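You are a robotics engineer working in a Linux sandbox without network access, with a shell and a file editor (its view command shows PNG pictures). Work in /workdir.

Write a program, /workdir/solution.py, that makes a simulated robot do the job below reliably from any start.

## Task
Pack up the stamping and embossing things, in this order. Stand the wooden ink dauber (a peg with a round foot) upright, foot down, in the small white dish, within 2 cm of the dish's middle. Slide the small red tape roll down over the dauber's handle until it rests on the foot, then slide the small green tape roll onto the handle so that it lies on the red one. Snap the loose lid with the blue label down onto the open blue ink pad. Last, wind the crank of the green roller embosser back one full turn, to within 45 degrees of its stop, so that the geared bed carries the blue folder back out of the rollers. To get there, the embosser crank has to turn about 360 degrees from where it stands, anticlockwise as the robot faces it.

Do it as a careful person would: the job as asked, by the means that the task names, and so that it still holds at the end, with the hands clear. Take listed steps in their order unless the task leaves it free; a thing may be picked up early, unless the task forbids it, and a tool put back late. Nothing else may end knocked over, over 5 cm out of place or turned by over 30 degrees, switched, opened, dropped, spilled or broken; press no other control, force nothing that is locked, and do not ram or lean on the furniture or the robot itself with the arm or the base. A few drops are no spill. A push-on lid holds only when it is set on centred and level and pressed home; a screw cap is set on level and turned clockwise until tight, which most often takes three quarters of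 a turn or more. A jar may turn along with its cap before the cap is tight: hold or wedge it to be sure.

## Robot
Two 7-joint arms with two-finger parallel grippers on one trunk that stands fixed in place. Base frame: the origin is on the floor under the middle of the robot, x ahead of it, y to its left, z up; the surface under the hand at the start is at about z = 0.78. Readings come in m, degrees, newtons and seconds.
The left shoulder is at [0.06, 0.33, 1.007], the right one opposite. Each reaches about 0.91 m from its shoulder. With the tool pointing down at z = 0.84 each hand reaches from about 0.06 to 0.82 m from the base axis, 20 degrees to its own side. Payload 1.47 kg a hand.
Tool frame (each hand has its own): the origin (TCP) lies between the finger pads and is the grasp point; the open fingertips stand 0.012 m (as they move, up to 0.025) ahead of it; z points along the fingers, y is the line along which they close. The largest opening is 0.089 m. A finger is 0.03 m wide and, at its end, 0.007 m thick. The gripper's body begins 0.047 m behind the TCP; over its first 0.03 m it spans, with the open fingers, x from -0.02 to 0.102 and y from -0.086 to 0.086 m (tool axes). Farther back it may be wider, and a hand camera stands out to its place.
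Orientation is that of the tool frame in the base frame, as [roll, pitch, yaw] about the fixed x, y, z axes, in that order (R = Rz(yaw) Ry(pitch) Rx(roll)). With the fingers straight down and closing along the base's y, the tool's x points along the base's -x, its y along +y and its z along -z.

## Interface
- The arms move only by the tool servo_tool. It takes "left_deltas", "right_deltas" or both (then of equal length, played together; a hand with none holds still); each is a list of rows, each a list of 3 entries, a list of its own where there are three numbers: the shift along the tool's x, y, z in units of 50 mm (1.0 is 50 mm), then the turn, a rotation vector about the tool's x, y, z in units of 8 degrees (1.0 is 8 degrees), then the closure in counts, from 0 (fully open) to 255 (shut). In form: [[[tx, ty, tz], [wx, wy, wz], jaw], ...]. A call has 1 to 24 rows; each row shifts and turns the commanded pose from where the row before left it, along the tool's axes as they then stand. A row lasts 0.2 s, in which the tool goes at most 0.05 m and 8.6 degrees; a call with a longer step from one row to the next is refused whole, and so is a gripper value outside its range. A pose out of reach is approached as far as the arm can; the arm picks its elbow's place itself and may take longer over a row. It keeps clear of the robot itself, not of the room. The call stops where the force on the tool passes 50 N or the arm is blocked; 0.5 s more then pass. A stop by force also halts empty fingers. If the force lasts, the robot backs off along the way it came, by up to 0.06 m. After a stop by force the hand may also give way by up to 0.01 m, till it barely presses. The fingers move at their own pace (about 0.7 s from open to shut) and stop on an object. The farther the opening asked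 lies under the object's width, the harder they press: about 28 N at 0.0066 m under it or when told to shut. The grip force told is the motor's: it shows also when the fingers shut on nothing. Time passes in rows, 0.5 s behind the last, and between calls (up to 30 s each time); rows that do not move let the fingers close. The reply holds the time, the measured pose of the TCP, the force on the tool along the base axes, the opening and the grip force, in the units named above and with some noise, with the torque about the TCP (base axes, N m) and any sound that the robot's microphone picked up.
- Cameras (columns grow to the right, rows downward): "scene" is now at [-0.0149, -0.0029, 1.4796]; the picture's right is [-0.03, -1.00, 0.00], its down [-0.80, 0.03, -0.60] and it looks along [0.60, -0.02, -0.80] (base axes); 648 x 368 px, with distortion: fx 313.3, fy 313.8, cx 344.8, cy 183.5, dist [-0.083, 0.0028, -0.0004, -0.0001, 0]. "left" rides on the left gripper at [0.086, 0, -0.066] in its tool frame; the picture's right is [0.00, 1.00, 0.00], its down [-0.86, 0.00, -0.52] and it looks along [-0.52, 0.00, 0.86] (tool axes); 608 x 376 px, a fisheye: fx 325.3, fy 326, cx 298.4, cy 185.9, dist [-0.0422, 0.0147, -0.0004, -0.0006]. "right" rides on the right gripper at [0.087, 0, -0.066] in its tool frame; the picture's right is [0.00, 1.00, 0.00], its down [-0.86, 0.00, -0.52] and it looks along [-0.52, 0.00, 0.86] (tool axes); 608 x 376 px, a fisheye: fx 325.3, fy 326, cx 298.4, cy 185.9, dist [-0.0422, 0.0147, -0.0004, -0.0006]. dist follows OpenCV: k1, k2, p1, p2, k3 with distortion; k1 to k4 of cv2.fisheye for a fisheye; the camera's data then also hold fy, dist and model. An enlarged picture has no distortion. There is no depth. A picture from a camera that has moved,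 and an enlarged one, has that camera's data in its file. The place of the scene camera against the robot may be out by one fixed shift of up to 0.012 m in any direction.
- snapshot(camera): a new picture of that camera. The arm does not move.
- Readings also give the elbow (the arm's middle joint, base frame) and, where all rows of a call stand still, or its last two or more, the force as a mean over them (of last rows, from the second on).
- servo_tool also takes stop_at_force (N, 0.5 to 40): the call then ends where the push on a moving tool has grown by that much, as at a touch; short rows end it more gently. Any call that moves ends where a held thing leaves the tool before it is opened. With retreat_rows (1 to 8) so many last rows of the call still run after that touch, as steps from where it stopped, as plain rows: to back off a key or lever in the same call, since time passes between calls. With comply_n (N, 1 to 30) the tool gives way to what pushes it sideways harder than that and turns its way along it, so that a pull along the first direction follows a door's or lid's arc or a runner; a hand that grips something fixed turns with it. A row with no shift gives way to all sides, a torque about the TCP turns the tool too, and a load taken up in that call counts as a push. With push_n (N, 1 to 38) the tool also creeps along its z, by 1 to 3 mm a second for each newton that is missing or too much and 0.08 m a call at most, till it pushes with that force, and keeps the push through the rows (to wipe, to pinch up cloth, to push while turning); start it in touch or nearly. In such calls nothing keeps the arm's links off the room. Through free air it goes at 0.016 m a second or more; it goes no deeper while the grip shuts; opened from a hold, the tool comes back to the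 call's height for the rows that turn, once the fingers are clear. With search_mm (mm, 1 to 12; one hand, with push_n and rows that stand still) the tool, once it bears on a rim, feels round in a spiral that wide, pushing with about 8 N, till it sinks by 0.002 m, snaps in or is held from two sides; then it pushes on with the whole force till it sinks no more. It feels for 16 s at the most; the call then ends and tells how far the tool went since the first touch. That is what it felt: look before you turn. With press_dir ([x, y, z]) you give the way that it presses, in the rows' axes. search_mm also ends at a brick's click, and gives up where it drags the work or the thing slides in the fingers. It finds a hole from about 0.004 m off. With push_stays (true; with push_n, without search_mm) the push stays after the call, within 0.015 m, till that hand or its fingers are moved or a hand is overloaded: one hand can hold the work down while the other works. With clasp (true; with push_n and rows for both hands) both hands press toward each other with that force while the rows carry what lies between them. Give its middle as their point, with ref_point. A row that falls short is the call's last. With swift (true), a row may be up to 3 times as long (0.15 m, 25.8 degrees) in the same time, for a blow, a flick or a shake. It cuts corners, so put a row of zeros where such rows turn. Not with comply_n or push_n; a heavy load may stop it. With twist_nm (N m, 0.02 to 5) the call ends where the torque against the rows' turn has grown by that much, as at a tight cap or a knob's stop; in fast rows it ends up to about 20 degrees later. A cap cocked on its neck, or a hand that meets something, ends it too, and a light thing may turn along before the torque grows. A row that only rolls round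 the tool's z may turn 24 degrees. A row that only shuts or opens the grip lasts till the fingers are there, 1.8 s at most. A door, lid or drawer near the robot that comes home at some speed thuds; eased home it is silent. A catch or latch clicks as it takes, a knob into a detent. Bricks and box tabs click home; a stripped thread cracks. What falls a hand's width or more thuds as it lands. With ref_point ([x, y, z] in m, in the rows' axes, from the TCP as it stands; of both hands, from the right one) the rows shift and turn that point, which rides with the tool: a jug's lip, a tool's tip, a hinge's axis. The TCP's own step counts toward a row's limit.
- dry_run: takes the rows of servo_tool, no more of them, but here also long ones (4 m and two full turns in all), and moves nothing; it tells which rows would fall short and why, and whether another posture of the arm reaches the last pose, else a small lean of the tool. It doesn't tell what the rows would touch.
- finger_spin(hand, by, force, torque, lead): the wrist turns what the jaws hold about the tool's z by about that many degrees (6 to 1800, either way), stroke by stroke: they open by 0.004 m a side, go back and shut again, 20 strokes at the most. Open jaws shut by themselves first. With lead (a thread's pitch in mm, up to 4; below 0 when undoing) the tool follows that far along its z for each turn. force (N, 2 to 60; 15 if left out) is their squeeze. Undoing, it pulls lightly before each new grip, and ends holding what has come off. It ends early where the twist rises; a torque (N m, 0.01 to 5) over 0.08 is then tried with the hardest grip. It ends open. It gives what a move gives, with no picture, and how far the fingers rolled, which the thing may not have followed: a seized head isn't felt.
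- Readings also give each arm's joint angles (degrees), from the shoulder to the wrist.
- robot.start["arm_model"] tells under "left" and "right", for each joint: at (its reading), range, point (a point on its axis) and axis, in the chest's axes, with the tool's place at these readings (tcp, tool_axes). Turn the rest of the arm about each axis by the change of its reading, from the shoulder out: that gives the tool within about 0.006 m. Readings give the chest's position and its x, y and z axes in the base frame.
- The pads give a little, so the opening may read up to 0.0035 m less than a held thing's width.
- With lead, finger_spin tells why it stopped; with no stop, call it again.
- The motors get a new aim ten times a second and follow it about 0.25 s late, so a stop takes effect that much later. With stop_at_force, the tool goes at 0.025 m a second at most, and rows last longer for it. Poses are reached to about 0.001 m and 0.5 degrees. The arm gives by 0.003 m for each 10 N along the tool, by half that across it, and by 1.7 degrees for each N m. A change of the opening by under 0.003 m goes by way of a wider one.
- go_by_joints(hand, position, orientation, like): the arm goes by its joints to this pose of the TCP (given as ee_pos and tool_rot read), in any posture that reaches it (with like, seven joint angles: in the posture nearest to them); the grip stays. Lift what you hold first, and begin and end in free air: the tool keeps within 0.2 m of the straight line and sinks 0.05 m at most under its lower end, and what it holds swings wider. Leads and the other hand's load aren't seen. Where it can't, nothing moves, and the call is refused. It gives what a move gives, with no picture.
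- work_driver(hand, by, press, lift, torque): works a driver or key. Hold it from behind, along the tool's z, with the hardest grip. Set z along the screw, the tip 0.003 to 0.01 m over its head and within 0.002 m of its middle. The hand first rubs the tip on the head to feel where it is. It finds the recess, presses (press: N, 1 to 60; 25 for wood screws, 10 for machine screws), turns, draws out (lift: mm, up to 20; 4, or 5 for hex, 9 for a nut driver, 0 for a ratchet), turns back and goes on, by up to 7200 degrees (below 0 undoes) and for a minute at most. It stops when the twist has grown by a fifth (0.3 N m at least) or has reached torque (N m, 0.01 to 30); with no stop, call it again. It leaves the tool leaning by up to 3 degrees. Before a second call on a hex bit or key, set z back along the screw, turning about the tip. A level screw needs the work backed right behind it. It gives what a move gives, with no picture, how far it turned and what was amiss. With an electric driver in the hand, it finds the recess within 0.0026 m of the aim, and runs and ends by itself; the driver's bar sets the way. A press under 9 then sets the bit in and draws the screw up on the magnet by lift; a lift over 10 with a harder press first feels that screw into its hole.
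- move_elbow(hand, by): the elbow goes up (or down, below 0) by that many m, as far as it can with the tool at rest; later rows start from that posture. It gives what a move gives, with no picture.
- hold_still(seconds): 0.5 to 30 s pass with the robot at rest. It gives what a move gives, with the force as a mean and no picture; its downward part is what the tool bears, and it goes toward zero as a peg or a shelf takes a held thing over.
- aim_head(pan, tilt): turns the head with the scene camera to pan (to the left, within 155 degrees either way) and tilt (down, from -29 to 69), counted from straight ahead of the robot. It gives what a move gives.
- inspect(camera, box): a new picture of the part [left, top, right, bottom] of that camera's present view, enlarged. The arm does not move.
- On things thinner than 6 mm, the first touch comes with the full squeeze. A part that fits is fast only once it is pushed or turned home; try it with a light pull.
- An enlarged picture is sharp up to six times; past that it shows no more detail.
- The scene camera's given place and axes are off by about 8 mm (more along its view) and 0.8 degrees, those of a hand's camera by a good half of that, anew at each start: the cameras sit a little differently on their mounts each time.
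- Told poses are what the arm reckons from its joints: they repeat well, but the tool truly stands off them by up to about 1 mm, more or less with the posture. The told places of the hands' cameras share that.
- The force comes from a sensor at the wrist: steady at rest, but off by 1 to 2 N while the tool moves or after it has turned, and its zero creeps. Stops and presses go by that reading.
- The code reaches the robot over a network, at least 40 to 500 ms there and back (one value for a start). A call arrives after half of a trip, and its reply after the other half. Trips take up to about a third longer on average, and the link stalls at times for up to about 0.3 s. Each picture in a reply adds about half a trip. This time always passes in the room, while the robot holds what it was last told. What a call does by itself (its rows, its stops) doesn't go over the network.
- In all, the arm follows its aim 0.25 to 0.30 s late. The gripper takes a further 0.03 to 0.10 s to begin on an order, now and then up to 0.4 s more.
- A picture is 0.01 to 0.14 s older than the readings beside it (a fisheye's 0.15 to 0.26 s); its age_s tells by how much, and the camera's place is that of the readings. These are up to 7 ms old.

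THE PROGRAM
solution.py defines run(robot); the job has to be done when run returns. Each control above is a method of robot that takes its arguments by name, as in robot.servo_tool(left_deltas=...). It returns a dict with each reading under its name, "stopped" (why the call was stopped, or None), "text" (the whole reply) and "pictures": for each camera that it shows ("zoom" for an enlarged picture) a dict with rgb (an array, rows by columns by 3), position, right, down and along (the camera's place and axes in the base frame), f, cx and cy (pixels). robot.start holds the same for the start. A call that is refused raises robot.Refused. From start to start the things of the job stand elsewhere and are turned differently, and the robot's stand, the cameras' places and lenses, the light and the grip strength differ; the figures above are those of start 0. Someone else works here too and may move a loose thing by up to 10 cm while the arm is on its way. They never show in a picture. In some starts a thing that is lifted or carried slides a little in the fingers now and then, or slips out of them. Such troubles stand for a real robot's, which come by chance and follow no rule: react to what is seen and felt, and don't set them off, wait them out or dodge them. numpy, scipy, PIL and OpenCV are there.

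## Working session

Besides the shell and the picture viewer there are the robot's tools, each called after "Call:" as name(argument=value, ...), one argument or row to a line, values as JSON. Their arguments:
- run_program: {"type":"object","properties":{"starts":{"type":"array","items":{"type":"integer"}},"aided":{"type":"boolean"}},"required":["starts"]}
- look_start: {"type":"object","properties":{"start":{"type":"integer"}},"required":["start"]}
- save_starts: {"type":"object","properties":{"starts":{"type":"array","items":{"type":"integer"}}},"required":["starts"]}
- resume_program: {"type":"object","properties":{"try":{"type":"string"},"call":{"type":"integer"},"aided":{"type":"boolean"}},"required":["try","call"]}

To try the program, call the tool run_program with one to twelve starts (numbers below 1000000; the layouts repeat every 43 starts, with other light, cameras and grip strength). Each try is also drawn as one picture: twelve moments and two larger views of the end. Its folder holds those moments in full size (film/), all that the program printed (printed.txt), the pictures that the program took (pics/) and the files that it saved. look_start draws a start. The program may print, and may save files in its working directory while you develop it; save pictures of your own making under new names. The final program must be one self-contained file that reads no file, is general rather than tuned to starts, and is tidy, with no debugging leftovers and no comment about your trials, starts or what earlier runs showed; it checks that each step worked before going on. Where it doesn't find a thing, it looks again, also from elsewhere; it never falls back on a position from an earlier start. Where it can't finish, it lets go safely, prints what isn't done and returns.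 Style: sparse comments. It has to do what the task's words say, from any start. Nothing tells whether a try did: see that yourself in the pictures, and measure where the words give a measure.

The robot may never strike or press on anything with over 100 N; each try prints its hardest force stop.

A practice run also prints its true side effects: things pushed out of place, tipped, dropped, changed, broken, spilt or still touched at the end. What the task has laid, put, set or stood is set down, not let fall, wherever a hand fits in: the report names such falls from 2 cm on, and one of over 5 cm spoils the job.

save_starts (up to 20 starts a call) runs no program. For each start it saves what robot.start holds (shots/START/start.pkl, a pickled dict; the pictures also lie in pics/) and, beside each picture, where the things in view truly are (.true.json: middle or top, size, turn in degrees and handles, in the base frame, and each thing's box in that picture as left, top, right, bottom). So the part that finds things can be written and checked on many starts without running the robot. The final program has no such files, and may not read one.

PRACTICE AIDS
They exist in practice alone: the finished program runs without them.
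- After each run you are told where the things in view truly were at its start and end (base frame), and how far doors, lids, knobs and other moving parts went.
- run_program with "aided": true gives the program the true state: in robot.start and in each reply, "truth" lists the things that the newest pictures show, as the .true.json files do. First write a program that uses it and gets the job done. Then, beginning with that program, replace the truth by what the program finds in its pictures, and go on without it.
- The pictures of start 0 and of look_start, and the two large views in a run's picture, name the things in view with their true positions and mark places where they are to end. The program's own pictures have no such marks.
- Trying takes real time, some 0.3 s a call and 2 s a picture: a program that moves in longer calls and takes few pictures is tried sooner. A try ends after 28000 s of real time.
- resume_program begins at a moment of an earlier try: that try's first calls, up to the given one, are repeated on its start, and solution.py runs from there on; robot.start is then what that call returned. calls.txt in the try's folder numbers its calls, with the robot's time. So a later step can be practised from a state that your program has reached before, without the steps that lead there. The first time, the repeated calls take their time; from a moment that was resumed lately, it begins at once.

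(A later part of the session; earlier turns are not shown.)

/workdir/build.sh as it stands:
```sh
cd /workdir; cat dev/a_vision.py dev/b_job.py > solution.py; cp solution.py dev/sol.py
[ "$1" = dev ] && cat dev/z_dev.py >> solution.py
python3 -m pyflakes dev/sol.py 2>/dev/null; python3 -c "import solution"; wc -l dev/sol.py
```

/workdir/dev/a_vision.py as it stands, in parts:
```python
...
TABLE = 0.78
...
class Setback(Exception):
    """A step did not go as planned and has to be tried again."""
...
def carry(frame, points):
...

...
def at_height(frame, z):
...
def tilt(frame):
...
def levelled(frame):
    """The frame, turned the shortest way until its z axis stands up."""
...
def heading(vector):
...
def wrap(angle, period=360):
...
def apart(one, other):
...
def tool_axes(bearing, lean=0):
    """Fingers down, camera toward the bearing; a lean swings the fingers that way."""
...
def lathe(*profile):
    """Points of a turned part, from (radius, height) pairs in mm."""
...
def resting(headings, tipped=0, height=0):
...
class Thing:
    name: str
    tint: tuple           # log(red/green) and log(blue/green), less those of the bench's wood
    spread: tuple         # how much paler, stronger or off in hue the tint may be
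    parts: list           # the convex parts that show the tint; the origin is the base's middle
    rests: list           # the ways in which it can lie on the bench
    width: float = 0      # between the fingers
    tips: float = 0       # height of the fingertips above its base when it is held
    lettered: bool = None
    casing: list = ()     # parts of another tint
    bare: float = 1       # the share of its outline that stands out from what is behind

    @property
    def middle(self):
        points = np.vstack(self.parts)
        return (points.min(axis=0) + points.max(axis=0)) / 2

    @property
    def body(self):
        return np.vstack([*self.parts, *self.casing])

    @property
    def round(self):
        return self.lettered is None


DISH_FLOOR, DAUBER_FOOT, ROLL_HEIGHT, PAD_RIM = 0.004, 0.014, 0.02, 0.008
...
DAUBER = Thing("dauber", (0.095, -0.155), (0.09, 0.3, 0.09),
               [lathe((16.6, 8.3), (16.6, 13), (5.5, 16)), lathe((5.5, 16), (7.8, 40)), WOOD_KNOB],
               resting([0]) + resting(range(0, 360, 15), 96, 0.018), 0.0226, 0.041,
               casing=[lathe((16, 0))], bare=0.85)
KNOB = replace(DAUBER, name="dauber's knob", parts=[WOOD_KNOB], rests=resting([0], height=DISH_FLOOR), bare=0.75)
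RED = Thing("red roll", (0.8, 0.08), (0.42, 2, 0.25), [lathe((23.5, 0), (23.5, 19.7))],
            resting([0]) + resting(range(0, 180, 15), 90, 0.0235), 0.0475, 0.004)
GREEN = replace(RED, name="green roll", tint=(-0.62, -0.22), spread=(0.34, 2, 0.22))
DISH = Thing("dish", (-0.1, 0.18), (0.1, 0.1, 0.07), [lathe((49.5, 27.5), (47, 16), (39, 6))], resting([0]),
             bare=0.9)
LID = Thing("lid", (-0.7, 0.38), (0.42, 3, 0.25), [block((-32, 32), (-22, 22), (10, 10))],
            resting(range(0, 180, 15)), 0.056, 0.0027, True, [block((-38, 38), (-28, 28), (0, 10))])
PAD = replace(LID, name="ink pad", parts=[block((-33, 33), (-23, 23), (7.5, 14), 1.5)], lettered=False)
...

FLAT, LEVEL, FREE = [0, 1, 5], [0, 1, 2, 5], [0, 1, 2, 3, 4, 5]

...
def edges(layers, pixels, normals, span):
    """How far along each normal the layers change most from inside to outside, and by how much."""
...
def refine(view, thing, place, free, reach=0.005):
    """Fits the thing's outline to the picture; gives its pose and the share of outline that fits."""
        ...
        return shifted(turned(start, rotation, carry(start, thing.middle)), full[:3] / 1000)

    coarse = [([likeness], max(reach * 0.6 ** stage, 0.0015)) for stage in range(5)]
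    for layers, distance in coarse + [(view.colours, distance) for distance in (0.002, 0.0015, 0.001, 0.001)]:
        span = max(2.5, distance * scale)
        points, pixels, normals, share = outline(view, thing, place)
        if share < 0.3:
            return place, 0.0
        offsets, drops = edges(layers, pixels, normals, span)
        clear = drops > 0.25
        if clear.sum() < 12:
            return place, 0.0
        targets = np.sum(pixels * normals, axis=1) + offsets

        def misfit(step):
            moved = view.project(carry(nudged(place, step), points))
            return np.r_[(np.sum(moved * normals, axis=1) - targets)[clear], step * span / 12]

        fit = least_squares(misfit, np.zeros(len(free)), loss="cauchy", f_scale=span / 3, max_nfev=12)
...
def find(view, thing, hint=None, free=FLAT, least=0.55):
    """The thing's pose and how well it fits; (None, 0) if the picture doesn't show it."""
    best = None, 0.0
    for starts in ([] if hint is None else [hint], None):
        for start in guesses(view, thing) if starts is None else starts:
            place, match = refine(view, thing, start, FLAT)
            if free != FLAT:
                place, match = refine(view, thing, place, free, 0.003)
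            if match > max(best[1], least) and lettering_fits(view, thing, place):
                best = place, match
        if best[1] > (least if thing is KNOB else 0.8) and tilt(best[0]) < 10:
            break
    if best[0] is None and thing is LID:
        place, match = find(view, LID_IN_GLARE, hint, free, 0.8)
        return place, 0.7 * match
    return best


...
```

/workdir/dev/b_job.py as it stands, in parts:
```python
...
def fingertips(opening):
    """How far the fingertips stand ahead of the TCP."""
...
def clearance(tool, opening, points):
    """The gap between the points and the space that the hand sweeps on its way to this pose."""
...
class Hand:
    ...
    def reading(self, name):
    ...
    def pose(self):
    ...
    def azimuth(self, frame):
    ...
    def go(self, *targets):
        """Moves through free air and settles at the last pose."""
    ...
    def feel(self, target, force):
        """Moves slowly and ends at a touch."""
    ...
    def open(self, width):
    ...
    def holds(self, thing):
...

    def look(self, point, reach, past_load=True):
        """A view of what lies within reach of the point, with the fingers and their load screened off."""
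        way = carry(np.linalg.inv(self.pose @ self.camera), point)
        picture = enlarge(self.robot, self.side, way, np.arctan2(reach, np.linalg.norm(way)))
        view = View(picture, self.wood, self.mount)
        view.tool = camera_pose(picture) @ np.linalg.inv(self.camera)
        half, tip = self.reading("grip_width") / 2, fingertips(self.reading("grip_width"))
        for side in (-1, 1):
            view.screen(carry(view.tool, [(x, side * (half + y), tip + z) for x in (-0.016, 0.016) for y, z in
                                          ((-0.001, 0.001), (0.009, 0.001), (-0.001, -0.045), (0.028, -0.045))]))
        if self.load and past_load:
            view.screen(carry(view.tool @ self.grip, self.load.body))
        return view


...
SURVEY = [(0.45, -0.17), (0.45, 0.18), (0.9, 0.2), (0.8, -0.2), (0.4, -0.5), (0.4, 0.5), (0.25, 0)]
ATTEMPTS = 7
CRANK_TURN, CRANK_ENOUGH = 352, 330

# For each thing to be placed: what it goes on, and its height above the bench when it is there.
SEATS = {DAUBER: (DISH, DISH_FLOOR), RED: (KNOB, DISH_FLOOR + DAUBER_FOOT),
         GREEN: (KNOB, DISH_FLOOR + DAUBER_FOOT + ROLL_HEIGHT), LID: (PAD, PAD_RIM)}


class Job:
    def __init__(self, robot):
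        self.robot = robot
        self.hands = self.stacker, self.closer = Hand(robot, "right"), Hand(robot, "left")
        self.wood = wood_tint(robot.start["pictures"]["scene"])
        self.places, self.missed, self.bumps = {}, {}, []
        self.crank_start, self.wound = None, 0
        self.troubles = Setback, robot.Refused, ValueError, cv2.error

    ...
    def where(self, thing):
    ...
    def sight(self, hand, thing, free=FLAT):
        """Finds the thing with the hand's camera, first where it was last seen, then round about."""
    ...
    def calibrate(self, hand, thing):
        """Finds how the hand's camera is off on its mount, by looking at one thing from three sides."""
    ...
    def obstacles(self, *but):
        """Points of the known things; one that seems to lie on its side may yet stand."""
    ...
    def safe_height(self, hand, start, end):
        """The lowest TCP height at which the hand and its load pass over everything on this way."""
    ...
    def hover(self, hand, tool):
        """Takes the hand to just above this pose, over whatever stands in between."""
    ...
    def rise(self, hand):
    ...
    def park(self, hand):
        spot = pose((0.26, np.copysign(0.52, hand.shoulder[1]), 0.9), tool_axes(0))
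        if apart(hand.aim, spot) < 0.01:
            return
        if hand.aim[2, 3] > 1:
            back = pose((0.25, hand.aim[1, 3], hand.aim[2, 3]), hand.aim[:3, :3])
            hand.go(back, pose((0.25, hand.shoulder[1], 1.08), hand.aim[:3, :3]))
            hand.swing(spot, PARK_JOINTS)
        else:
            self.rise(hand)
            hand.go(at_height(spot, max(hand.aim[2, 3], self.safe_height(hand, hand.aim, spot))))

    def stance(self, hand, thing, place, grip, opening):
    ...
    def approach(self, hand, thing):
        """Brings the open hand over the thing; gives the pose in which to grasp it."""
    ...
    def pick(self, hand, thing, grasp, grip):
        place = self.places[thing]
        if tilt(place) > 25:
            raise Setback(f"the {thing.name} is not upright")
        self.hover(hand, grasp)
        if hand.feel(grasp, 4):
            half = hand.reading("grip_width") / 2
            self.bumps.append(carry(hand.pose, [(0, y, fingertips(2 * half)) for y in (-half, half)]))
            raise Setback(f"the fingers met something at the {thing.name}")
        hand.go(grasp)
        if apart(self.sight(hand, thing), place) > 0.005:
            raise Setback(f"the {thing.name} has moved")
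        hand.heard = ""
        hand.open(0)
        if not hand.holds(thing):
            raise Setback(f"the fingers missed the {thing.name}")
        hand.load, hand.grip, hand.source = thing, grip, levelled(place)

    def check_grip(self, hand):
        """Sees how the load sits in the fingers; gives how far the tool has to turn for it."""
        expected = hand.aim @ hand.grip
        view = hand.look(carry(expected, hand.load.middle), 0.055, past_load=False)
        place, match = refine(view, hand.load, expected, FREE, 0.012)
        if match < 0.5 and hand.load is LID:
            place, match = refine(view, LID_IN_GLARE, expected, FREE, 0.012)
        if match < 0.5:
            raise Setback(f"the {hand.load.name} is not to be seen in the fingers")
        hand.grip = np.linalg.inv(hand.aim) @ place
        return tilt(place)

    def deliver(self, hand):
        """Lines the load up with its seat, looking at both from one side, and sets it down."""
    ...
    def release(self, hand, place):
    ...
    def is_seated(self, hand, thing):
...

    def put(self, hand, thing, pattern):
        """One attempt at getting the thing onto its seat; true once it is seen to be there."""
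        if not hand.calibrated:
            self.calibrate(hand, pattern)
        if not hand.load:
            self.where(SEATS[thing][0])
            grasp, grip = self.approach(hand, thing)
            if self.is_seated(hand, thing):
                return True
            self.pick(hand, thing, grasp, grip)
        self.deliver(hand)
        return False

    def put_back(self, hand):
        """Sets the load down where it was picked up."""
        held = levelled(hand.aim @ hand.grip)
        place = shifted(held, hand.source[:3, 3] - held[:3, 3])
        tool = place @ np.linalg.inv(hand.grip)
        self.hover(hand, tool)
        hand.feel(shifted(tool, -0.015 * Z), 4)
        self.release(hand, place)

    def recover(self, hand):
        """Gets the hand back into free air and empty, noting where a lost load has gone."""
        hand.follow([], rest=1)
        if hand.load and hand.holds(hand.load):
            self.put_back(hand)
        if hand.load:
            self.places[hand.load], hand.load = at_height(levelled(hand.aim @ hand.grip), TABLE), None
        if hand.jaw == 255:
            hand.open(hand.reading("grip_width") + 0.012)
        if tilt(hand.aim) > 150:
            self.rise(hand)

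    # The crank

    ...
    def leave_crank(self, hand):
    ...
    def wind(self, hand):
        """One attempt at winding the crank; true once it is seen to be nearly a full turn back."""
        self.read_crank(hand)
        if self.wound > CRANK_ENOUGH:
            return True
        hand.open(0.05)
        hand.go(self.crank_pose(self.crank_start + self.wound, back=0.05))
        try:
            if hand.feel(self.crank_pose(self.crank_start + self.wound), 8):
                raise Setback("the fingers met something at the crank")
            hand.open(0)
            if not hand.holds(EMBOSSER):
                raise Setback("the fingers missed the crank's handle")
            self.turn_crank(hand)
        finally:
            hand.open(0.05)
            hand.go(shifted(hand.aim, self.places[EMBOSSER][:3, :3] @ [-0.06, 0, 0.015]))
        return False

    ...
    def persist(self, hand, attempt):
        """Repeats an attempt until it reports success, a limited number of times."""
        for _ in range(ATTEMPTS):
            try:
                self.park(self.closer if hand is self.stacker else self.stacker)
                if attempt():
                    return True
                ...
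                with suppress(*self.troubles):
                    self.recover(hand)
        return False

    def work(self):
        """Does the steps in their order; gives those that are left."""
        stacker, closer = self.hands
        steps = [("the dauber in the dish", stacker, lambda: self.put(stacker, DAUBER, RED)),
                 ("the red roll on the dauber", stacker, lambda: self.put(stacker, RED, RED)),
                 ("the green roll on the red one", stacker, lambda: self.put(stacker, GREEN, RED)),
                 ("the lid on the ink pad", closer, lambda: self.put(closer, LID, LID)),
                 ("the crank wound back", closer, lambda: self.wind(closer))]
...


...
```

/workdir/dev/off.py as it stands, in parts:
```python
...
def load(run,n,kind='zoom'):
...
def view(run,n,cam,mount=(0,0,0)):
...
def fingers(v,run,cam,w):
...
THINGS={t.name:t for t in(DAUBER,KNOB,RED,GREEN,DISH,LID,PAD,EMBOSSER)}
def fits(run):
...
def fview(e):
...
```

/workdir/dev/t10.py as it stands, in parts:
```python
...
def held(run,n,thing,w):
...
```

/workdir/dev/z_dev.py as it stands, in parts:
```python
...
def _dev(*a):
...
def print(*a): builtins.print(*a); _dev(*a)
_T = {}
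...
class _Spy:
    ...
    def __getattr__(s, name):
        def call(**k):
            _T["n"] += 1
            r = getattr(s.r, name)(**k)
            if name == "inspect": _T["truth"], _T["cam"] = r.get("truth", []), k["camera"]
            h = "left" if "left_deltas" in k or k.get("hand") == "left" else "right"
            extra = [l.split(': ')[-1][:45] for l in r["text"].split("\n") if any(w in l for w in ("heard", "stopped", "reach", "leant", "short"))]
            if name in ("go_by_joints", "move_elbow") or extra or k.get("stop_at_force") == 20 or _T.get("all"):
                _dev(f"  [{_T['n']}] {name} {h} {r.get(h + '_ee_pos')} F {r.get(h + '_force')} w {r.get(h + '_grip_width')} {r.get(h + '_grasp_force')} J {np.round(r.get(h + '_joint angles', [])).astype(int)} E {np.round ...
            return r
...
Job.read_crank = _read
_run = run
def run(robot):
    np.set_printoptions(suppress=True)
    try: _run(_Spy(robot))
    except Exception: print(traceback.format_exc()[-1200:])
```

View /workdir/pics/m.png

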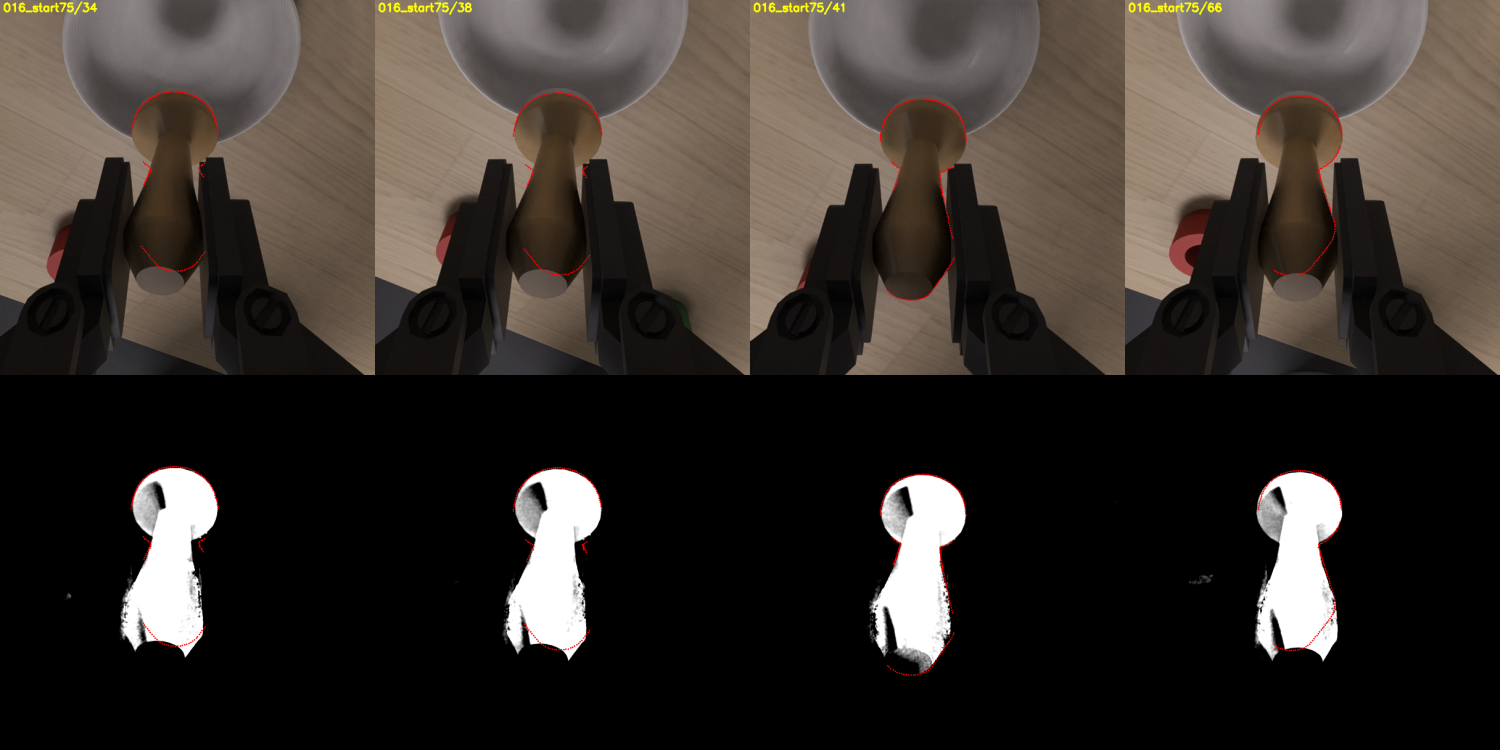

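```bash
cd /workdir; cp solution.py dev/v016.py; python3 - <<'E'
def rep(a,b):
    global s
    assert s.count(a)==1,(s.count(a),a); s=s.replace(a,b)
p='dev/a_vision.py'; s=open(p).read()
rep("    bare: float = 1       # the share of its outline that stands out from what is behind\n",
    "    bare: float = 1       # the share of its outline that stands out from what is behind\n    gloss: float = 1      # above this height glare may take its tint away\n")
rep("casing=[lathe((16, 0))], bare=0.85)","casing=[lathe((16, 0))], bare=0.85, gloss=0.069)")
rep("rests=resting([0], height=DISH_FLOOR), bare=0.75)","rests=[], bare=0.75)")
rep("if best[1] > (least if thing is KNOB else 0.8) and tilt(best[0]) < 10:","if not thing.rests or best[1] > 0.8 and tilt(best[0]) < 10:")
rep("        offsets, drops = edges(layers, pixels, normals, span)\n        clear = drops > 0.25\n",
    "        offsets, drops = edges(layers, pixels, normals, span)\n        clear = (drops > 0.25) & ((points[:, 2] < thing.gloss) | (layers is view.colours))\n")
rep("FLAT, LEVEL, FREE = [0, 1, 5], [0, 1, 2, 5], [0, 1, 2, 3, 4, 5]","FLAT, LEVEL, FREE = [0, 1, 5], [0, 1, 2, 5], [0, 1, 2, 3, 4, 5]")
open(p,'w').write(s)

p='dev/b_job.py'; s=open(p).read()
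rep("ATTEMPTS = 7\n","ATTEMPTS = 12\n")
rep('''LID: (PAD, PAD_RIM)}
''','''LID: (PAD, PAD_RIM)}
# For each thing that can fall over: where along its axis it is pinched, and how far the hand may then lean.
FALLEN = {DAUBER: (0.062, 66), RED: (0.01, 40), GREEN: (0.01, 40)}
BACK_LEAN = -24
''')
rep("self.places, self.missed, self.bumps = {}, {}, []\n","self.places, self.missed, self.bumps = {}, {}, []\n        self.free_spot = None\n")
rep('''        place = self.places[thing]
        if tilt(place) > 25:
            raise Setback(f"the {thing.name} is not upright")
        self.hover(hand, grasp)
''','''        place = self.places[thing]
        self.hover(hand, grasp)
''')
rep('''        hand.heard = ""
        hand.open(0)
        if not hand.holds(thing):
            raise Setback(f"the fingers missed the {thing.name}")
        hand.load, hand.grip, hand.source = thing, grip, levelled(place)
''','''        hand.take(thing, grip, levelled(place))
''')
rep('''    def look(self, point, reach''','''    def take(self, thing, grip, source):
        self.heard = ""
        self.open(0)
        if not self.holds(thing):
            raise Setback(f"the fingers missed the {thing.name}")
        self.load, self.grip, self.source = thing, grip, source

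    def look(self, point, reach''')
rep("place, match = refine(view, hand.load, expected, FREE, 0.012)","place, match = refine(view, hand.load, expected, LEVEL if hand.load is DAUBER else FREE, 0.012)")
a=s.index("    def put(self, hand, thing, pattern):"); b=s.index("    def put_back(self, hand):")
s=s[:a]+'''    def put(self, hand, thing):
        """One attempt at getting the thing onto its seat; true once it is seen to be there."""
        mark = SEATS[thing][0]
        if not hand.calibrated:
            self.calibrate(hand, LID if hand is self.closer else RED)
        if not hand.load:
            if mark is KNOB and KNOB not in self.places:
                self.put(hand, DAUBER)
                return False
            self.where(mark)
            grasp, grip = self.approach(hand, thing)
            if self.free_spot is None:
                self.free_spot = self.places[thing]
            if self.is_seated(hand, thing):
                return True
            if tilt(self.places[thing]) > 25 and thing in FALLEN:
                self.stand_up(hand, thing)
                return False
            self.pick(hand, thing, grasp, grip)
        self.deliver(hand)
        return False

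    # Putting mishaps right

    def plan_stand_up(self, hand, thing, opening):
        """Where to grasp a fallen thing and where to let it down: upright, or else lying more handily."""
        place = self.places[thing]
        along, most_lean = FALLEN[thing]
        pinch = carry(place, along * Z)
        pinch[2] = max(pinch[2], TABLE + 0.0115)
        inset = np.array([0.006, 0, fingertips(thing.width) - 0.007])
        bearing = heading(place[:3, 2])
        swing = wrap(bearing - hand.azimuth(place))
        axes = tool_axes(bearing, BACK_LEAN)
        if abs(swing) < 125 and clearance(pose(pinch - axes @ inset, axes), opening, self.obstacles(thing)) > 0.002:
            spot = self.places[DISH] if thing is DAUBER else self.free_spot
            last_axes = tool_axes(hand.azimuth(spot), min(tilt(place) + BACK_LEAN, most_lean))
        else:
            spot, reverse = self.free_spot, abs(swing) > 90
            axes = tool_axes(bearing + 180 * reverse)
            last_axes = tool_axes(hand.azimuth(spot) - np.copysign(110, swing) * reverse)
        grasp = pose(pinch - axes @ inset, axes)
        middle = last_axes @ carry(np.linalg.inv(grasp) @ place, thing.middle)
        return grasp, pose(spot[:3, 3] - middle, last_axes)

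    def stand_up(self, hand, thing):
        if thing is DAUBER:
            self.approach(hand, DISH)
            self.approach(hand, DAUBER)
        opening = thing.width + 0.022
        hand.open(opening)
        last = self.places[thing]
        self.hover(hand, self.plan_stand_up(hand, thing, opening)[0])
        place = self.sight(hand, thing, FREE)
        if apart(place, last) > 0.01 or tilt(place) < 25:
            raise Setback(f"the {thing.name} does not lie still")
        grasp, end = self.plan_stand_up(hand, thing, opening)
        self.hover(hand, grasp)
        if hand.feel(grasp, 4) and hand.pose[2, 3] > grasp[2, 3] + 0.005:
            raise Setback(f"the fingers met something at the {thing.name}")
        hand.take(thing, np.linalg.inv(hand.aim) @ place, place)
        level = self.safe_height(hand, grasp, end)
        try:
            halfway = pose((grasp[:3, 3] + end[:3, 3]) / 2, tool_axes(heading(end[:3, 0])))
            hand.go(*(at_height(tool, level) for tool in (hand.aim, halfway, end)))
        finally:
            if hand.holds(thing):
                hand.feel(at_height(hand.aim, TABLE + 0.02), 4)
                self.release(hand, hand.aim @ hand.grip)

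'''+s[b:]
rep('''        if tilt(hand.aim) > 150:
            self.rise(hand)

    # The crank''','''        self.rise(hand)

    # The crank''')
rep('''                raise Setback("the fingers missed the crank's handle")
''','''                raise Setback("the fingers missed the crank's handle")
            hand.open(hand.reading("grip_width") - CRANK_SQUEEZE)
''')
rep("CRANK_TURN, CRANK_ENOUGH = 352, 330\n","CRANK_TURN, CRANK_ENOUGH = 350, 330\nCRANK_SQUEEZE = 0.0031  # light enough for the handle to turn between the pads\n")
rep("self.put(stacker, DAUBER, RED)","self.put(stacker, DAUBER)")
rep("self.put(stacker, RED, RED)","self.put(stacker, RED)")
rep("self.put(stacker, GREEN, RED)","self.put(stacker, GREEN)")
rep("self.put(closer, LID, LID)","self.put(closer, LID)")
rep('''                self.recover(hand)
                self.leave_crank(hand)
''','''                self.recover(hand)
        with suppress(*self.troubles):
            self.leave_crank(closer)
''')
open(p,'w').write(s)
E
sh build.sh; grep -nE "^\s*while " solution.py; cd dev; cat > t11.py <<'E'
from t10 import *
for n in (34,38,41,44,66,69,73):
    v,tool,grip=held('016_start75',n,DAUBER,.0226); r=[]
    for free in (LEVEL,FREE):
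        P,m=refine(v,DAUBER,tool@grip,free,.012); g=np.linalg.inv(tool@grip)@P
        r.append(f'{m:.2f} {g[:3,3]*1e3} {Rotation.from_matrix(g[:3,:3]).as_rotvec(degrees=True)}')
    print(n,' | '.join(r))
for e in fits('013_start1')+fits('013_start32'):
    if e['thing'] in("dauber's knob","dauber") and e['tag']=='find' and e['cam']!='scene':
        v=fview(e); p,mm=find(v,THINGS[e['thing']],*e['args']); print(e['n'],e['thing'],e['result'][0][:3,3]*1e3,round(e['result'][1],2),None if p is None else (p[:3,3]*1e3,round(tilt(p),1)),round(mm,2))
for n in (60,61,72,78,84):
    v=view('016_start50',n,'right'); fingers(v,'016_start50','right',.0486); p,m=find(v,DAUBER,None,FREE)
    print(n,None if p is None else (carry(p,.036*Z)*1e3,carry(p,.062*Z)*1e3,round(tilt(p),1),round(heading(p[:3,2]),1)),round(m,2))
E
timeout 100 python3 t11.py
```

```text
972 dev/sol.py
34 0.64 [-2.8  0.6  2.2] [-0.   0.   4.2] | 0.99 [ 0.2 -1.1  7.4] [-3.5  0.7  4.4]
38 0.84 [ 0.4 -0.6  5.5] [ -0.7  -3.9 -66.2] | 0.99 [ 0.3 -1.2  7.6] [-3.6  0.8 -0.2]
41 1.01 [ 0.1 -1.2  7.3] [ -3.6  -0.1 -19.5] | 1.02 [ 0.1 -1.2  7.5] [-3.6  0.6 -2.3]
44 0.86 [-0.2 -0.5  5.1] [ -1.1  -3.2 -57.5] | 0.99 [ 0.3 -1.2  7.5] [-3.5  0.7  5. ]
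66 0.95 [-0.6  3.   7.9] [ 0.  -0.   1.5] | 0.96 [-0.8  3.8  8.2] [1.  0.7 0.1]
69 0.98 [-1.   3.7  7.5] [ 1.  -0.3  3.8] | 1.00 [-0.9  3.8  8.2] [1.1 0.8 4.1]
73 0.95 [-0.9  3.6  7.4] [ 0.6 -0.8 32.1] | 0.96 [-0.9  3.8  8.2] [ 1.   0.8 -2.8]
24 dauber [ 551.1 -181.1  780.4] 0.95 (array([ 551. , -181.1,  780.2]), np.float64(0.2)) 0.92
28 dauber [ 552.3 -181.3  780.4] 0.96 (array([ 552.3, -181.1,  780.4]), np.float64(0.2)) 0.95
39 dauber [590.5 -31.9 783.5] 0.94 (array([590.5, -31.9, 783.5]), np.float64(0.2)) 0.94
51 dauber's knob [590.8 -31.8 784. ] 0.78 (array([590.8, -31.8, 784. ]), np.float64(0.0)) 0.78
79 dauber's knob [590.6 -32.4 784. ] 1.08 (array([590.6, -32.4, 784. ]), np.float64(0.0)) 1.08
20 dauber [ 450.4 -180.3  778.8] 0.89 (array([ 450.4, -180.3,  778.8]), np.float64(1.0)) 0.89
24 dauber [ 450.9 -179.9  778.8] 0.82 (array([ 450.9, -179.9,  778.8]), np.float64(1.0)) 0.82
41 dauber [490.1 -30.5 784. ] 0.89 (array([490.1, -30.5, 784. ]), np.float64(0.6)) 0.89
53 dauber's knob [489.5 -31.  784. ] 0.85 (array([489.5, -31. , 784. ]), np.float64(0.0)) 0.85
71 dauber's knob [490.1 -30.7 784. ] 1.13 (array([490.1, -30.7, 784. ]), np.float64(0.0)) 1.13
60 None 0.0
61 None 0.0
72 (array([499.2, -19.3, 801.4]), array([482.3,   0.3, 798.4]), np.float64(96.6), np.float64(130.7)) 0.76
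78 (array([498.7, -19.1, 801.8]), array([481.9,   0.5, 798.9]), np.float64(96.5), np.float64(130.7)) 0.76
84 (array([498.7, -19.1, 801.7]), array([481.9,   0.5, 798.8]), np.float64(96.5), np.float64(130.7)) 0.78
```

```bash
cd /workdir; python3 - <<'E'
def rep(a,b):
    global s
    assert s.count(a)==1,(s.count(a),a); s=s.replace(a,b)
p='dev/b_job.py'; s=open(p).read()
rep("LEVEL if hand.load is DAUBER else FREE","FREE")
rep("pinch[2] = max(pinch[2], TABLE + 0.0115)","pinch[2] = max(pinch[2] - 0.003, TABLE + 0.0115)")
open(p,'w').write(s)
p='dev/z_dev.py'; s=open(p).read()
s=s.replace('''_run = run
''','''_su = Job.stand_up
def _stand(self, hand, thing):
    _T["all"] = True
    try: _su(self, hand, thing)
    finally: _T["all"] = False
Job.stand_up = _stand
_t0 = __import__("time").time()
_run = run
''')
s=s.replace('''            _T["n"] += 1
''','''            _T["n"] += 1
            if _T["n"] > 330: raise SystemExit("dev cap")
''')
s=s.replace('if name in ("go_by_joints", "move_elbow") or extra or k.get("stop_at_force") == 20 or _T.get("all"):','if name != "inspect" and (name in ("go_by_joints", "move_elbow") or extra or k.get("stop_at_force") == 20 or _T.get("all")):')
s=s.replace("except Exception: print(","except BaseException: print(")
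open(p,'w').write(s)
E
cat > dev/y_drill.py <<'E'

_dl = Job.deliver
def _deliver(self, hand):
    d = [t for t in self.robot.start["truth"] if t["name"] == "sorting dish"]
    d = self.places.get(DISH, np.eye(4))[:2, 3] - 0.005 if not d else d[0]["centre"][:2]
    key = _T.setdefault("key", min(DRILLS, key=lambda k: np.hypot(k[0] - d[0], k[1] - d[1])))
    drill = DRILLS[key].pop(hand.load, None)
    if drill:
        _dev("DRILL", key, hand.load.name, drill)
        share, swing, lean, z = drill
        here, seat = hand.aim[:3, 3], self.places[SEATS[hand.load][0]][:3, 3]
        at = np.r_[(here + share * (seat - here))[:2], z]
        hand.go(at_height(hand.aim, z), pose(at, hand.aim[:3, :3]))
        if lean: hand.go(pose(at, tool_axes(hand.azimuth(hand.aim) + swing)), pose(at, tool_axes(hand.azimuth(hand.aim) + swing, lean)))
        hand.open(hand.load.width + 0.02)
        if lean: hand.go(pose(at + 0.03 * Z, tool_axes(hand.azimuth(hand.aim) + swing)))
        raise Setback("drill")
    _dl(self, hand)
Job.deliver = _deliver
DRILLS = {(.59, .07): {}, (.59, -.03): {DAUBER: (0, 0, 55, .85)}, (.49, -.08): {DAUBER: (0, 0, -45, .875)},
          (.54, -.13): {DAUBER: (.85, 0, 50, .875)}, (.59, .02): {RED: (.8, 0, 0, .895)},
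          (.54, -.03): {GREEN: (.45, 0, 60, .89), LID: (.72, 0, 0, .845)}}
E
sh build.sh dev; cat dev/y_drill.py >> solution.py; python3 -c "import solution"
```

```text
972 dev/sol.py
```

Call:
run_program(
  starts=[50,44,46,64,49,45],
  aided=true,
)

```text
start 50: the program ran to its end; ended at 485 s after 296 calls; force stops 0; side effects: none; picture: runs/017_start50/film.png
truly, at the start (base frame, m): ink dauber middle [0.55, -0.08, 0.816], turned -90.0 degrees; bead dish top [0.59, 0.07, 0.784], turned -90.0 degrees; washi tape roll middle [0.42, 0.03, 0.79], turned -90.0 degrees; washi tape roll middle [0.42, -0.13, 0.79], turned -90.0 degrees; ink pad middle [0.47, 0.2, 0.787], turned -90.0 degrees; embosser crank middle [0.933, 0.28, 0.835], turned to 360.2 degrees (shut 0.0, open 1080.0); filming light switch middle [0.55, 0.231, 1.257], slid to -0.0 (shut 0.0, open 0.01); ink pad lid middle [0.47, 0.33, 0.785], turned -90.0 degrees; card offcut middle [0.625, 0.294, 0.784], turned -95.0 degrees; sorting dish middle [0.59, 0.07, 0.794], turned -90.0 degrees; card offcut middle [0.625, 0.318, 0.784], turned -91.0 degrees; scrap tray middle [0.625, 0.33, 0.792], turned -90.0 degrees; card offcut middle [0.625, 0.342, 0.784], turned -87.0 degrees; card offcut middle [0.625, 0.366, 0.784], turned -83.0 degrees
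truly, at the end (base frame, m): ink dauber middle [0.589, 0.069, 0.82], turned -81.0 degrees; bead dish top [0.59, 0.07, 0.784], turned -90.0 degrees; washi tape roll middle [0.59, 0.069, 0.808], turned -53.0 degrees; washi tape roll middle [0.589, 0.068, 0.828], turned -82.0 degrees; ink pad middle [0.47, 0.2, 0.787], turned -90.0 degrees; embosser crank middle [0.933, 0.28, 0.835], turned to 360.2 degrees (shut 0.0, open 1080.0); ink pad lid middle [0.47, 0.33, 0.785], turned -90.0 degrees; card offcut middle [0.625, 0.366, 0.784], turned -83.0 degrees; card offcut middle [0.625, 0.342, 0.784], turned -87.0 degrees; scrap tray middle [0.625, 0.33, 0.792], turned -90.0 degrees; card offcut middle [0.625, 0.318, 0.784], turned -91.0 degrees; card offcut middle [0.625, 0.294, 0.784], turned -95.0 degrees
truly, parts that move: embosser crank turns from 0 (shut) to 1080 (open) degrees: 360.2 at the start, 360.2 to 360.2 on the way, 360.2 at the end; filming light switch slides from 0 (shut) to 10 (open) mm: -0 at the start, -0 to -0 on the way, -0 at the end; ribbon bow turns from -9 (shut) to 60 (open) degrees: -4.5 at the start, -4.5 to -4.5 on the way, -4.5 at the end; ribbon bow turns from -4 (shut) to 60 (open) degrees: 0 at the start, 0 to 0 on the way, 0 at the end; card front turns from 0 (shut) to 172 (open) degrees: -0 at the start, -0 to -0 on the way, -0 at the end
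Setback: the lid is not to be found.
Setback: the lid is not to be found.
Setback: the lid is not to be found.
Setback: the lid is not to be found.
Setback: the lid is not to be found.
Setback: the lid is not to be found.
Setback: the lid is not to be found.
Setback: the lid is not to be found.
Setback: the lid is not to be found.
Setback: the lid is not to be found.
Setback: the lid is not to be found.
Setback: the lid is not to be found.
Not done: the lid on the ink pad; the crank wound back.

start 44: the program ran to its end; ended at 366 s after 219 calls; force stops 0; side effects: none; picture: runs/017_start44/film.png
truly, at the start (base frame, m): ink dauber middle [0.55, -0.18, 0.816], turned -90.0 degrees; bead dish top [0.59, -0.03, 0.784], turned -90.0 degrees; washi tape roll middle [0.42, -0.07, 0.79], turned -90.0 degrees; washi tape roll middle [0.42, -0.23, 0.79], turned -90.0 degrees; ink pad middle [0.47, 0.1, 0.787], turned -90.0 degrees; embosser crank middle [0.933, 0.18, 0.835], turned to 360.2 degrees (shut 0.0, open 1080.0); filming light switch middle [0.55, 0.131, 1.257], slid to -0.0 (shut 0.0, open 0.01); ink pad lid middle [0.47, 0.23, 0.785], turned -90.0 degrees; card offcut middle [0.625, 0.194, 0.784], turned -95.0 degrees; scrap tray middle [0.625, 0.23, 0.792], turned -90.0 degrees; card offcut middle [0.625, 0.218, 0.784], turned -91.0 degrees; card offcut middle [0.625, 0.242, 0.784], turned -87.0 degrees; sorting dish middle [0.59, -0.03, 0.794], turned -90.0 degrees; card offcut middle [0.625, 0.266, 0.784], turned -83.0 degrees
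truly, at the end (base frame, m): ink dauber middle [0.585, -0.027, 0.82], turned 108.0 degrees; bead dish top [0.59, -0.03, 0.784], turned -90.0 degrees; washi tape roll middle [0.585, -0.027, 0.808], turned -126.0 degrees; washi tape roll middle [0.584, -0.027, 0.828], turned -135.0 degrees; ink pad middle [0.47, 0.1, 0.787], turned -90.0 degrees; embosser crank middle [0.933, 0.188, 0.835], turned to 11.9 degrees (shut 0.0, open 1080.0); ink pad lid middle [0.47, 0.1, 0.793], turned -90.0 degrees; card offcut middle [0.625, 0.266, 0.784], turned -83.0 degrees; card offcut middle [0.625, 0.242, 0.784], turned -87.0 degrees; scrap tray middle [0.625, 0.23, 0.792], turned -90.0 degrees; card offcut middle [0.625, 0.218, 0.784], turned -91.0 degrees; card offcut middle [0.625, 0.194, 0.784], turned -95.0 degrees; card panel middle [0.71, 0.31, 0.78], turned -93.0 degrees; sorting dish middle [0.59, -0.03, 0.794], turned -90.0 degrees; card insert middle [0.77, 0.435, 0.78], turned -90.0 degrees
truly, parts that move: embosser crank turns from 0 (shut) to 1080 (open) degrees: 360.2 at the start, 11.9 to 360.2 on the way, 11.9 at the end; filming light switch slides from 0 (shut) to 10 (open) mm: -0 at the start, -0 to -0 on the way, -0 at the end; ribbon bow turns from -9 (shut) to 60 (open) degrees: -4.5 at the start, -4.5 to -4.5 on the way, -4.5 at the end; ribbon bow turns from -4 (shut) to 60 (open) degrees: 0 at the start, 0 to 0 on the way, 0 at the end; card front turns from 0 (shut) to 172 (open) degrees: -0 at the start, -0 to -0 on the way, -0 at the end; punch lever turns from 0 (shut) to 16 (open) degrees: -0 at the start, -0 to -0 on the way, -0 at the end; embossing folder turns from 0 (shut) to 115 (open) degrees: -0 at the start, -0 to -0 on the way, -0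 at the end; embosser bed slides from 0 (shut) to 194 (open) mm: 64.7 at the start, 2.1 to 64.7 on the way, 2.1 at the end
Setback: drill.
Setback: the ink pad is not where it was.
Setback: the ink pad is not where it was.
All steps are done.

start 46: the program ran to its end; ended at 292 s after 189 calls; force stops 0; side effects: dauber tipped; picture: runs/017_start46/film.png
truly, at the start (base frame, m): ink dauber middle [0.45, -0.23, 0.816], turned -90.0 degrees; bead dish top [0.49, -0.08, 0.784], turned -90.0 degrees; washi tape roll middle [0.32, -0.12, 0.79], turned -90.0 degrees; washi tape roll middle [0.32, -0.28, 0.79], turned -90.0 degrees; ink pad middle [0.37, 0.05, 0.787], turned -90.0 degrees; embosser crank middle [0.833, 0.13, 0.835], turned to 360.2 degrees (shut 0.0, open 1080.0); filming light switch middle [0.45, 0.081, 1.257], slid to -0.0 (shut 0.0, open 0.01); sorting dish middle [0.49, -0.08, 0.794], turned -90.0 degrees; ink pad lid middle [0.37, 0.18, 0.785], turned -90.0 degrees; scrap tray middle [0.525, 0.18, 0.792], turned -90.0 degrees; card offcut middle [0.525, 0.144, 0.784], turned -95.0 degrees; card offcut middle [0.525, 0.168, 0.784], turned -91.0 degrees; card offcut middle [0.525, 0.192, 0.784], turned -87.0 degrees; card offcut middle [0.525, 0.216, 0.784], turned -83.0 degrees
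truly, at the end (base frame, m): ink dauber middle [0.368, -0.25, 0.794], turned -72.0 degrees; bead dish top [0.49, -0.08, 0.784], turned -90.0 degrees; washi tape roll middle [0.32, -0.12, 0.79], turned -90.0 degrees; washi tape roll middle [0.317, -0.282, 0.79], turned -88.0 degrees; ink pad middle [0.37, 0.05, 0.787], turned -90.0 degrees; embosser crank middle [0.833, 0.13, 0.835], turned to 360.2 degrees (shut 0.0, open 1080.0); sorting dish middle [0.49, -0.08, 0.794], turned -90.0 degrees; wax pick middle [0.587, -0.437, 0.79], turned 99.0 degrees; ribbon bow middle [0.684, -0.452, 0.789], turned to -4.5 degrees (shut -9.0, open 60.0); ink pad lid middle [0.37, 0.18, 0.785], turned -90.0 degrees; ribbon bow middle [0.688, -0.483, 0.792], turned to 0.0 degrees (shut -4.0, open 60.0); card strip middle [0.765, -0.09, 0.78], turned -84.0 degrees; christmas card middle [0.677, -0.512, 0.786], turned -103.0 degrees; card front middle [0.679, -0.513, 0.788], turned to -0.0 degrees (shut 0.0, open 172.0); card offcut middle [0.525, 0.144, 0.784], turned -95.0 degrees; card strip middle [0.765, -0.045, 0.78], turned -89.0 degrees
truly, parts that move: embosser crank turns from 0 (shut) to 1080 (open) degrees: 360.2 at the start, 360.2 to 360.2 on the way, 360.2 at the end; filming light switch slides from 0 (shut) to 10 (open) mm: -0 at the start, -0 to -0 on the way, -0 at the end; card front turns from 0 (shut) to 172 (open) degrees: -0 at the start, -0 to -0 on the way, -0 at the end; ribbon bow turns from -4 (shut) to 60 (open) degrees: 0 at the start, 0 to 0 on the way, 0 at the end; ribbon bow turns from -4 (shut) to 60 (open) degrees: 0 at the start, 0 to 0 on the way, 0 at the end; ribbon bow turns from -9 (shut) to 60 (open) degrees: -4.5 at the start, -4.5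 to -4.5 on the way, -4.5 at the end
Setback: drill.
Setback: the dauber is not where it was.
Setback: the dauber is not where it was.
Setback: the fingers met something at the dauber.
Setback: the fingers met something at the dauber.
Setback: the fingers met something at the dauber.
Setback: the dauber is not where it was.
Setback: the dauber is not where it was.
Setback: the fingers met something at the dauber.
Setback: the fingers met something at the dauber.
Setback: the dauber is not where it was.
Setback: the dauber is not where it was.
Not done: the dauber in the dish; the red roll on the dauber; the green roll on the red one; the lid on the ink pad; the crank wound back.

start 64: the program ran to its end; ended at 340 s after 229 calls; force stops 0; side effects: dauber tipped; picture: runs/017_start64/film.png
truly, at the start (base frame, m): ink dauber middle [0.5, -0.28, 0.816], turned -90.0 degrees; bead dish top [0.54, -0.13, 0.784], turned -90.0 degrees; washi tape roll middle [0.37, -0.17, 0.79], turned -90.0 degrees; washi tape roll middle [0.37, -0.33, 0.79], turned -90.0 degrees; ink pad middle [0.42, 0.0, 0.787], turned -90.0 degrees; embosser crank middle [0.883, 0.08, 0.835], turned to 360.2 degrees (shut 0.0, open 1080.0); sorting dish middle [0.54, -0.13, 0.794], turned -90.0 degrees; ink pad lid middle [0.42, 0.13, 0.785], turned -90.0 degrees; wax pick middle [0.637, -0.487, 0.79], turned 99.0 degrees
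truly, at the end (base frame, m): ink dauber middle [0.542, -0.125, 0.8], turned -119.0 degrees; bead dish top [0.543, -0.126, 0.784], turned -85.0 degrees; washi tape roll middle [0.37, -0.17, 0.79], turned -90.0 degrees; washi tape roll middle [0.37, -0.33, 0.79], turned -90.0 degrees; ink pad middle [0.42, 0.0, 0.787], turned -90.0 degrees; embosser crank middle [0.883, 0.08, 0.835], turned to 360.2 degrees (shut 0.0, open 1080.0); sorting dish middle [0.543, -0.126, 0.794], turned -85.0 degrees; card offcut middle [0.575, 0.094, 0.784], turned -95.0 degrees; card offcut middle [0.575, 0.118, 0.784], turned -91.0 degrees; scrap tray middle [0.575, 0.13, 0.792], turned -90.0 degrees; ink pad lid middle [0.42, 0.13, 0.785], turned -90.0 degrees; card offcut middle [0.575, 0.142, 0.784], turned -87.0 degrees; card offcut middle [0.575, 0.166, 0.784], turned -83.0 degrees; card strip middle [0.815, -0.14, 0.78], turned -84.0 degrees; card strip middle [0.815, -0.095, 0.78], turned -89.0 degrees; card strip middle [0.815, -0.05, 0.78], turned -94.0 degrees
truly, parts that move: embosser crank turns from 0 (shut) to 1080 (open) degrees: 360.2 at the start, 360.2 to 360.2 on the way, 360.2 at the end; ribbon bow turns from -9 (shut) to 60 (open) degrees: -4.5 at the start, -4.5 to -4.5 on the way, -4.5 at the end; ribbon bow turns from -4 (shut) to 60 (open) degrees: 0 at the start, 0 to 0 on the way, 0 at the end; card front turns from 0 (shut) to 172 (open) degrees: -0 at the start, -0 to -0 on the way, -0 at the end; punch lever turns from 0 (shut) to 16 (open) degrees: -0 at the start, -0 to -0 on the way, -0 at the end
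Setback: drill.
Setback: the fingers met something at the dauber.
Setback: the fingers met something at the dauber.
Setback: the fingers met something at the dauber.
Setback: the fingers met something at the dauber.
Setback: the fingers met something at the dauber.
Setback: the fingers met something at the dauber.
Setback: the fingers met something at the dauber.
Setback: the fingers met something at the dauber.
Setback: the fingers met something at the dauber.
Setback: the fingers met something at the dauber.
Setback: the fingers met something at the dauber.
Not done: the dauber in the dish; the red roll on the dauber; the green roll on the red one; the lid on the ink pad; the crank wound back.

start 49: the program ran to its end; ended at 296 s after 174 calls; force stops 0; side effects: washi tipped; picture: runs/017_start49/film.png
truly, at the start (base frame, m): ink dauber middle [0.55, -0.13, 0.816], turned -90.0 degrees; bead dish top [0.59, 0.02, 0.784], turned -90.0 degrees; washi tape roll middle [0.42, -0.02, 0.79], turned -90.0 degrees; washi tape roll middle [0.42, -0.18, 0.79], turned -90.0 degrees; ink pad middle [0.47, 0.15, 0.787], turned -90.0 degrees; embosser crank middle [0.933, 0.23, 0.835], turned to 360.2 degrees (shut 0.0, open 1080.0); filming light switch middle [0.55, 0.181, 1.257], slid to -0.0 (shut 0.0, open 0.01); ink pad lid middle [0.47, 0.28, 0.785], turned -90.0 degrees; sorting dish middle [0.59, 0.02, 0.794], turned -90.0 degrees
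truly, at the end (base frame, m): ink dauber middle [0.59, 0.02, 0.82], turned -80.0 degrees; bead dish top [0.59, 0.02, 0.784], turned -90.0 degrees; washi tape roll middle [0.59, 0.02, 0.808], turned -38.0 degrees; washi tape roll middle [0.59, 0.02, 0.828], turned -81.0 degrees; ink pad middle [0.47, 0.15, 0.787], turned -90.0 degrees; embosser crank middle [0.933, 0.238, 0.835], turned to 10.9 degrees (shut 0.0, open 1080.0); ink pad lid middle [0.47, 0.15, 0.793], turned -90.0 degrees; scrap tray middle [0.625, 0.28, 0.792], turned -90.0 degrees; card offcut middle [0.625, 0.292, 0.784], turned -87.0 degrees; card offcut middle [0.625, 0.316, 0.784], turned -83.0 degrees; card offcut middle [0.625, 0.268, 0.784], turned -91.0 degrees; card offcut middle [0.625, 0.244, 0.784], turned -95.0 degrees; card panel middle [0.71, 0.36, 0.78], turned -93.0 degrees; sorting dish middle [0.59, 0.02, 0.794], turned -90.0 degrees
truly, parts that move: embosser crank turns from 0 (shut) to 1080 (open) degrees: 360.2 at the start, 10.9 to 360.2 on the way, 10.9 at the end; filming light switch slides from 0 (shut) to 10 (open) mm: -0 at the start, -0 to -0 on the way, -0 at the end; ribbon bow turns from -9 (shut) to 60 (open) degrees: -4.5 at the start, -4.5 to -4.5 on the way, -4.5 at the end; ribbon bow turns from -4 (shut) to 60 (open) degrees: 0 at the start, 0 to 0 on the way, 0 at the end; card front turns from 0 (shut) to 172 (open) degrees: -0 at the start, -0 to -0 on the way, -0 at the end; ribbon bow turns from -9 (shut) to 60 (open) degrees: -4.5 at the start, -4.5 to -4.5 on the way, -4.5 at the end; embossing folder turns from 0 (shut) to 115 (open) degrees: -0 at the start, -0 to -0 on the way, -0 at the end; embosser bed slides from 0 (shut) to 194 (open) mm: 64.7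 at the start, 2 to 64.7 on the way, 2 at the end
Setback: drill.
All steps are done.

start 45: the program ran to its end; ended at 276 s after 173 calls; force stops 0; side effects: none; picture: runs/017_start45/film.png
truly, at the start (base frame, m): ink dauber middle [0.5, -0.18, 0.816], turned -90.0 degrees; bead dish top [0.54, -0.03, 0.784], turned -90.0 degrees; washi tape roll middle [0.37, -0.07, 0.79], turned -90.0 degrees; washi tape roll middle [0.37, -0.23, 0.79], turned -90.0 degrees; ink pad middle [0.42, 0.1, 0.787], turned -90.0 degrees; embosser crank middle [0.883, 0.18, 0.835], turned to 360.2 degrees (shut 0.0, open 1080.0); filming light switch middle [0.5, 0.131, 1.257], slid to -0.0 (shut 0.0, open 0.01); ink pad lid middle [0.42, 0.23, 0.785], turned -90.0 degrees; scrap tray middle [0.575, 0.23, 0.792], turned -90.0 degrees; card offcut middle [0.575, 0.218, 0.784], turned -91.0 degrees; card offcut middle [0.575, 0.242, 0.784], turned -87.0 degrees; card offcut middle [0.575, 0.194, 0.784], turned -95.0 degrees; card offcut middle [0.575, 0.266, 0.784], turned -83.0 degrees; card panel middle [0.66, 0.31, 0.78], turned -93.0 degrees; sorting dish middle [0.54, -0.03, 0.794], turned -90.0 degrees
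truly, at the end (base frame, m): ink dauber middle [0.539, -0.031, 0.82], turned -81.0 degrees; bead dish top [0.54, -0.03, 0.784], turned -90.0 degrees; washi tape roll middle [0.539, -0.031, 0.808], turned -69.0 degrees; washi tape roll middle [0.538, -0.03, 0.828], turned 32.0 degrees; ink pad middle [0.426, 0.1, 0.787], turned -88.0 degrees; embosser crank middle [0.883, 0.188, 0.835], turned to 11.2 degrees (shut 0.0, open 1080.0); ink pad lid middle [0.426, 0.1, 0.793], turned -90.0 degrees; card offcut middle [0.575, 0.266, 0.784], turned -83.0 degrees; card offcut middle [0.575, 0.242, 0.784], turned -87.0 degrees; scrap tray middle [0.575, 0.23, 0.792], turned -90.0 degrees; card offcut middle [0.575, 0.218, 0.784], turned -91.0 degrees; card offcut middle [0.575, 0.194, 0.784], turned -95.0 degrees; card panel middle [0.66, 0.31, 0.78], turned -93.0 degrees; sorting dish middle [0.54, -0.03, 0.794], turned -90.0 degrees; wax pick middle [0.637, -0.387, 0.79], turned 99.0 degrees; card insert middle [0.72, 0.435, 0.78], turned -90.0 degrees
truly, parts that move: embosser crank turns from 0 (shut) to 1080 (open) degrees: 360.2 at the start, 11.2 to 361.3 on the way, 11.2 at the end; filming light switch slides from 0 (shut) to 10 (open) mm: -0 at the start, -0 to -0 on the way, -0 at the end; ribbon bow turns from -9 (shut) to 60 (open) degrees: -4.5 at the start, -4.5 to -4.5 on the way, -4.5 at the end; ribbon bow turns from -4 (shut) to 60 (open) degrees: 0 at the start, 0 to 0 on the way, 0 at the end; card front turns from 0 (shut) to 172 (open) degrees: -0 at the start, -0 to -0 on the way, -0 at the end; ribbon bow turns from -9 (shut) to 60 (open) degrees: -4.5 at the start, -4.5 to -4.5 on the way, -4.5 at the end; embossing folder turns from 0 (shut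) to 115 (open) degrees: -0 at the start, -0 to -0 on the way, -0 at the end; embosser bed slides from 0 (shut) to 194 (open) mm: 64.7 at the start, 2 to 64.9 on the way, 2 at the end
Setback: drill.
Setback: drill.
All steps are done.
```

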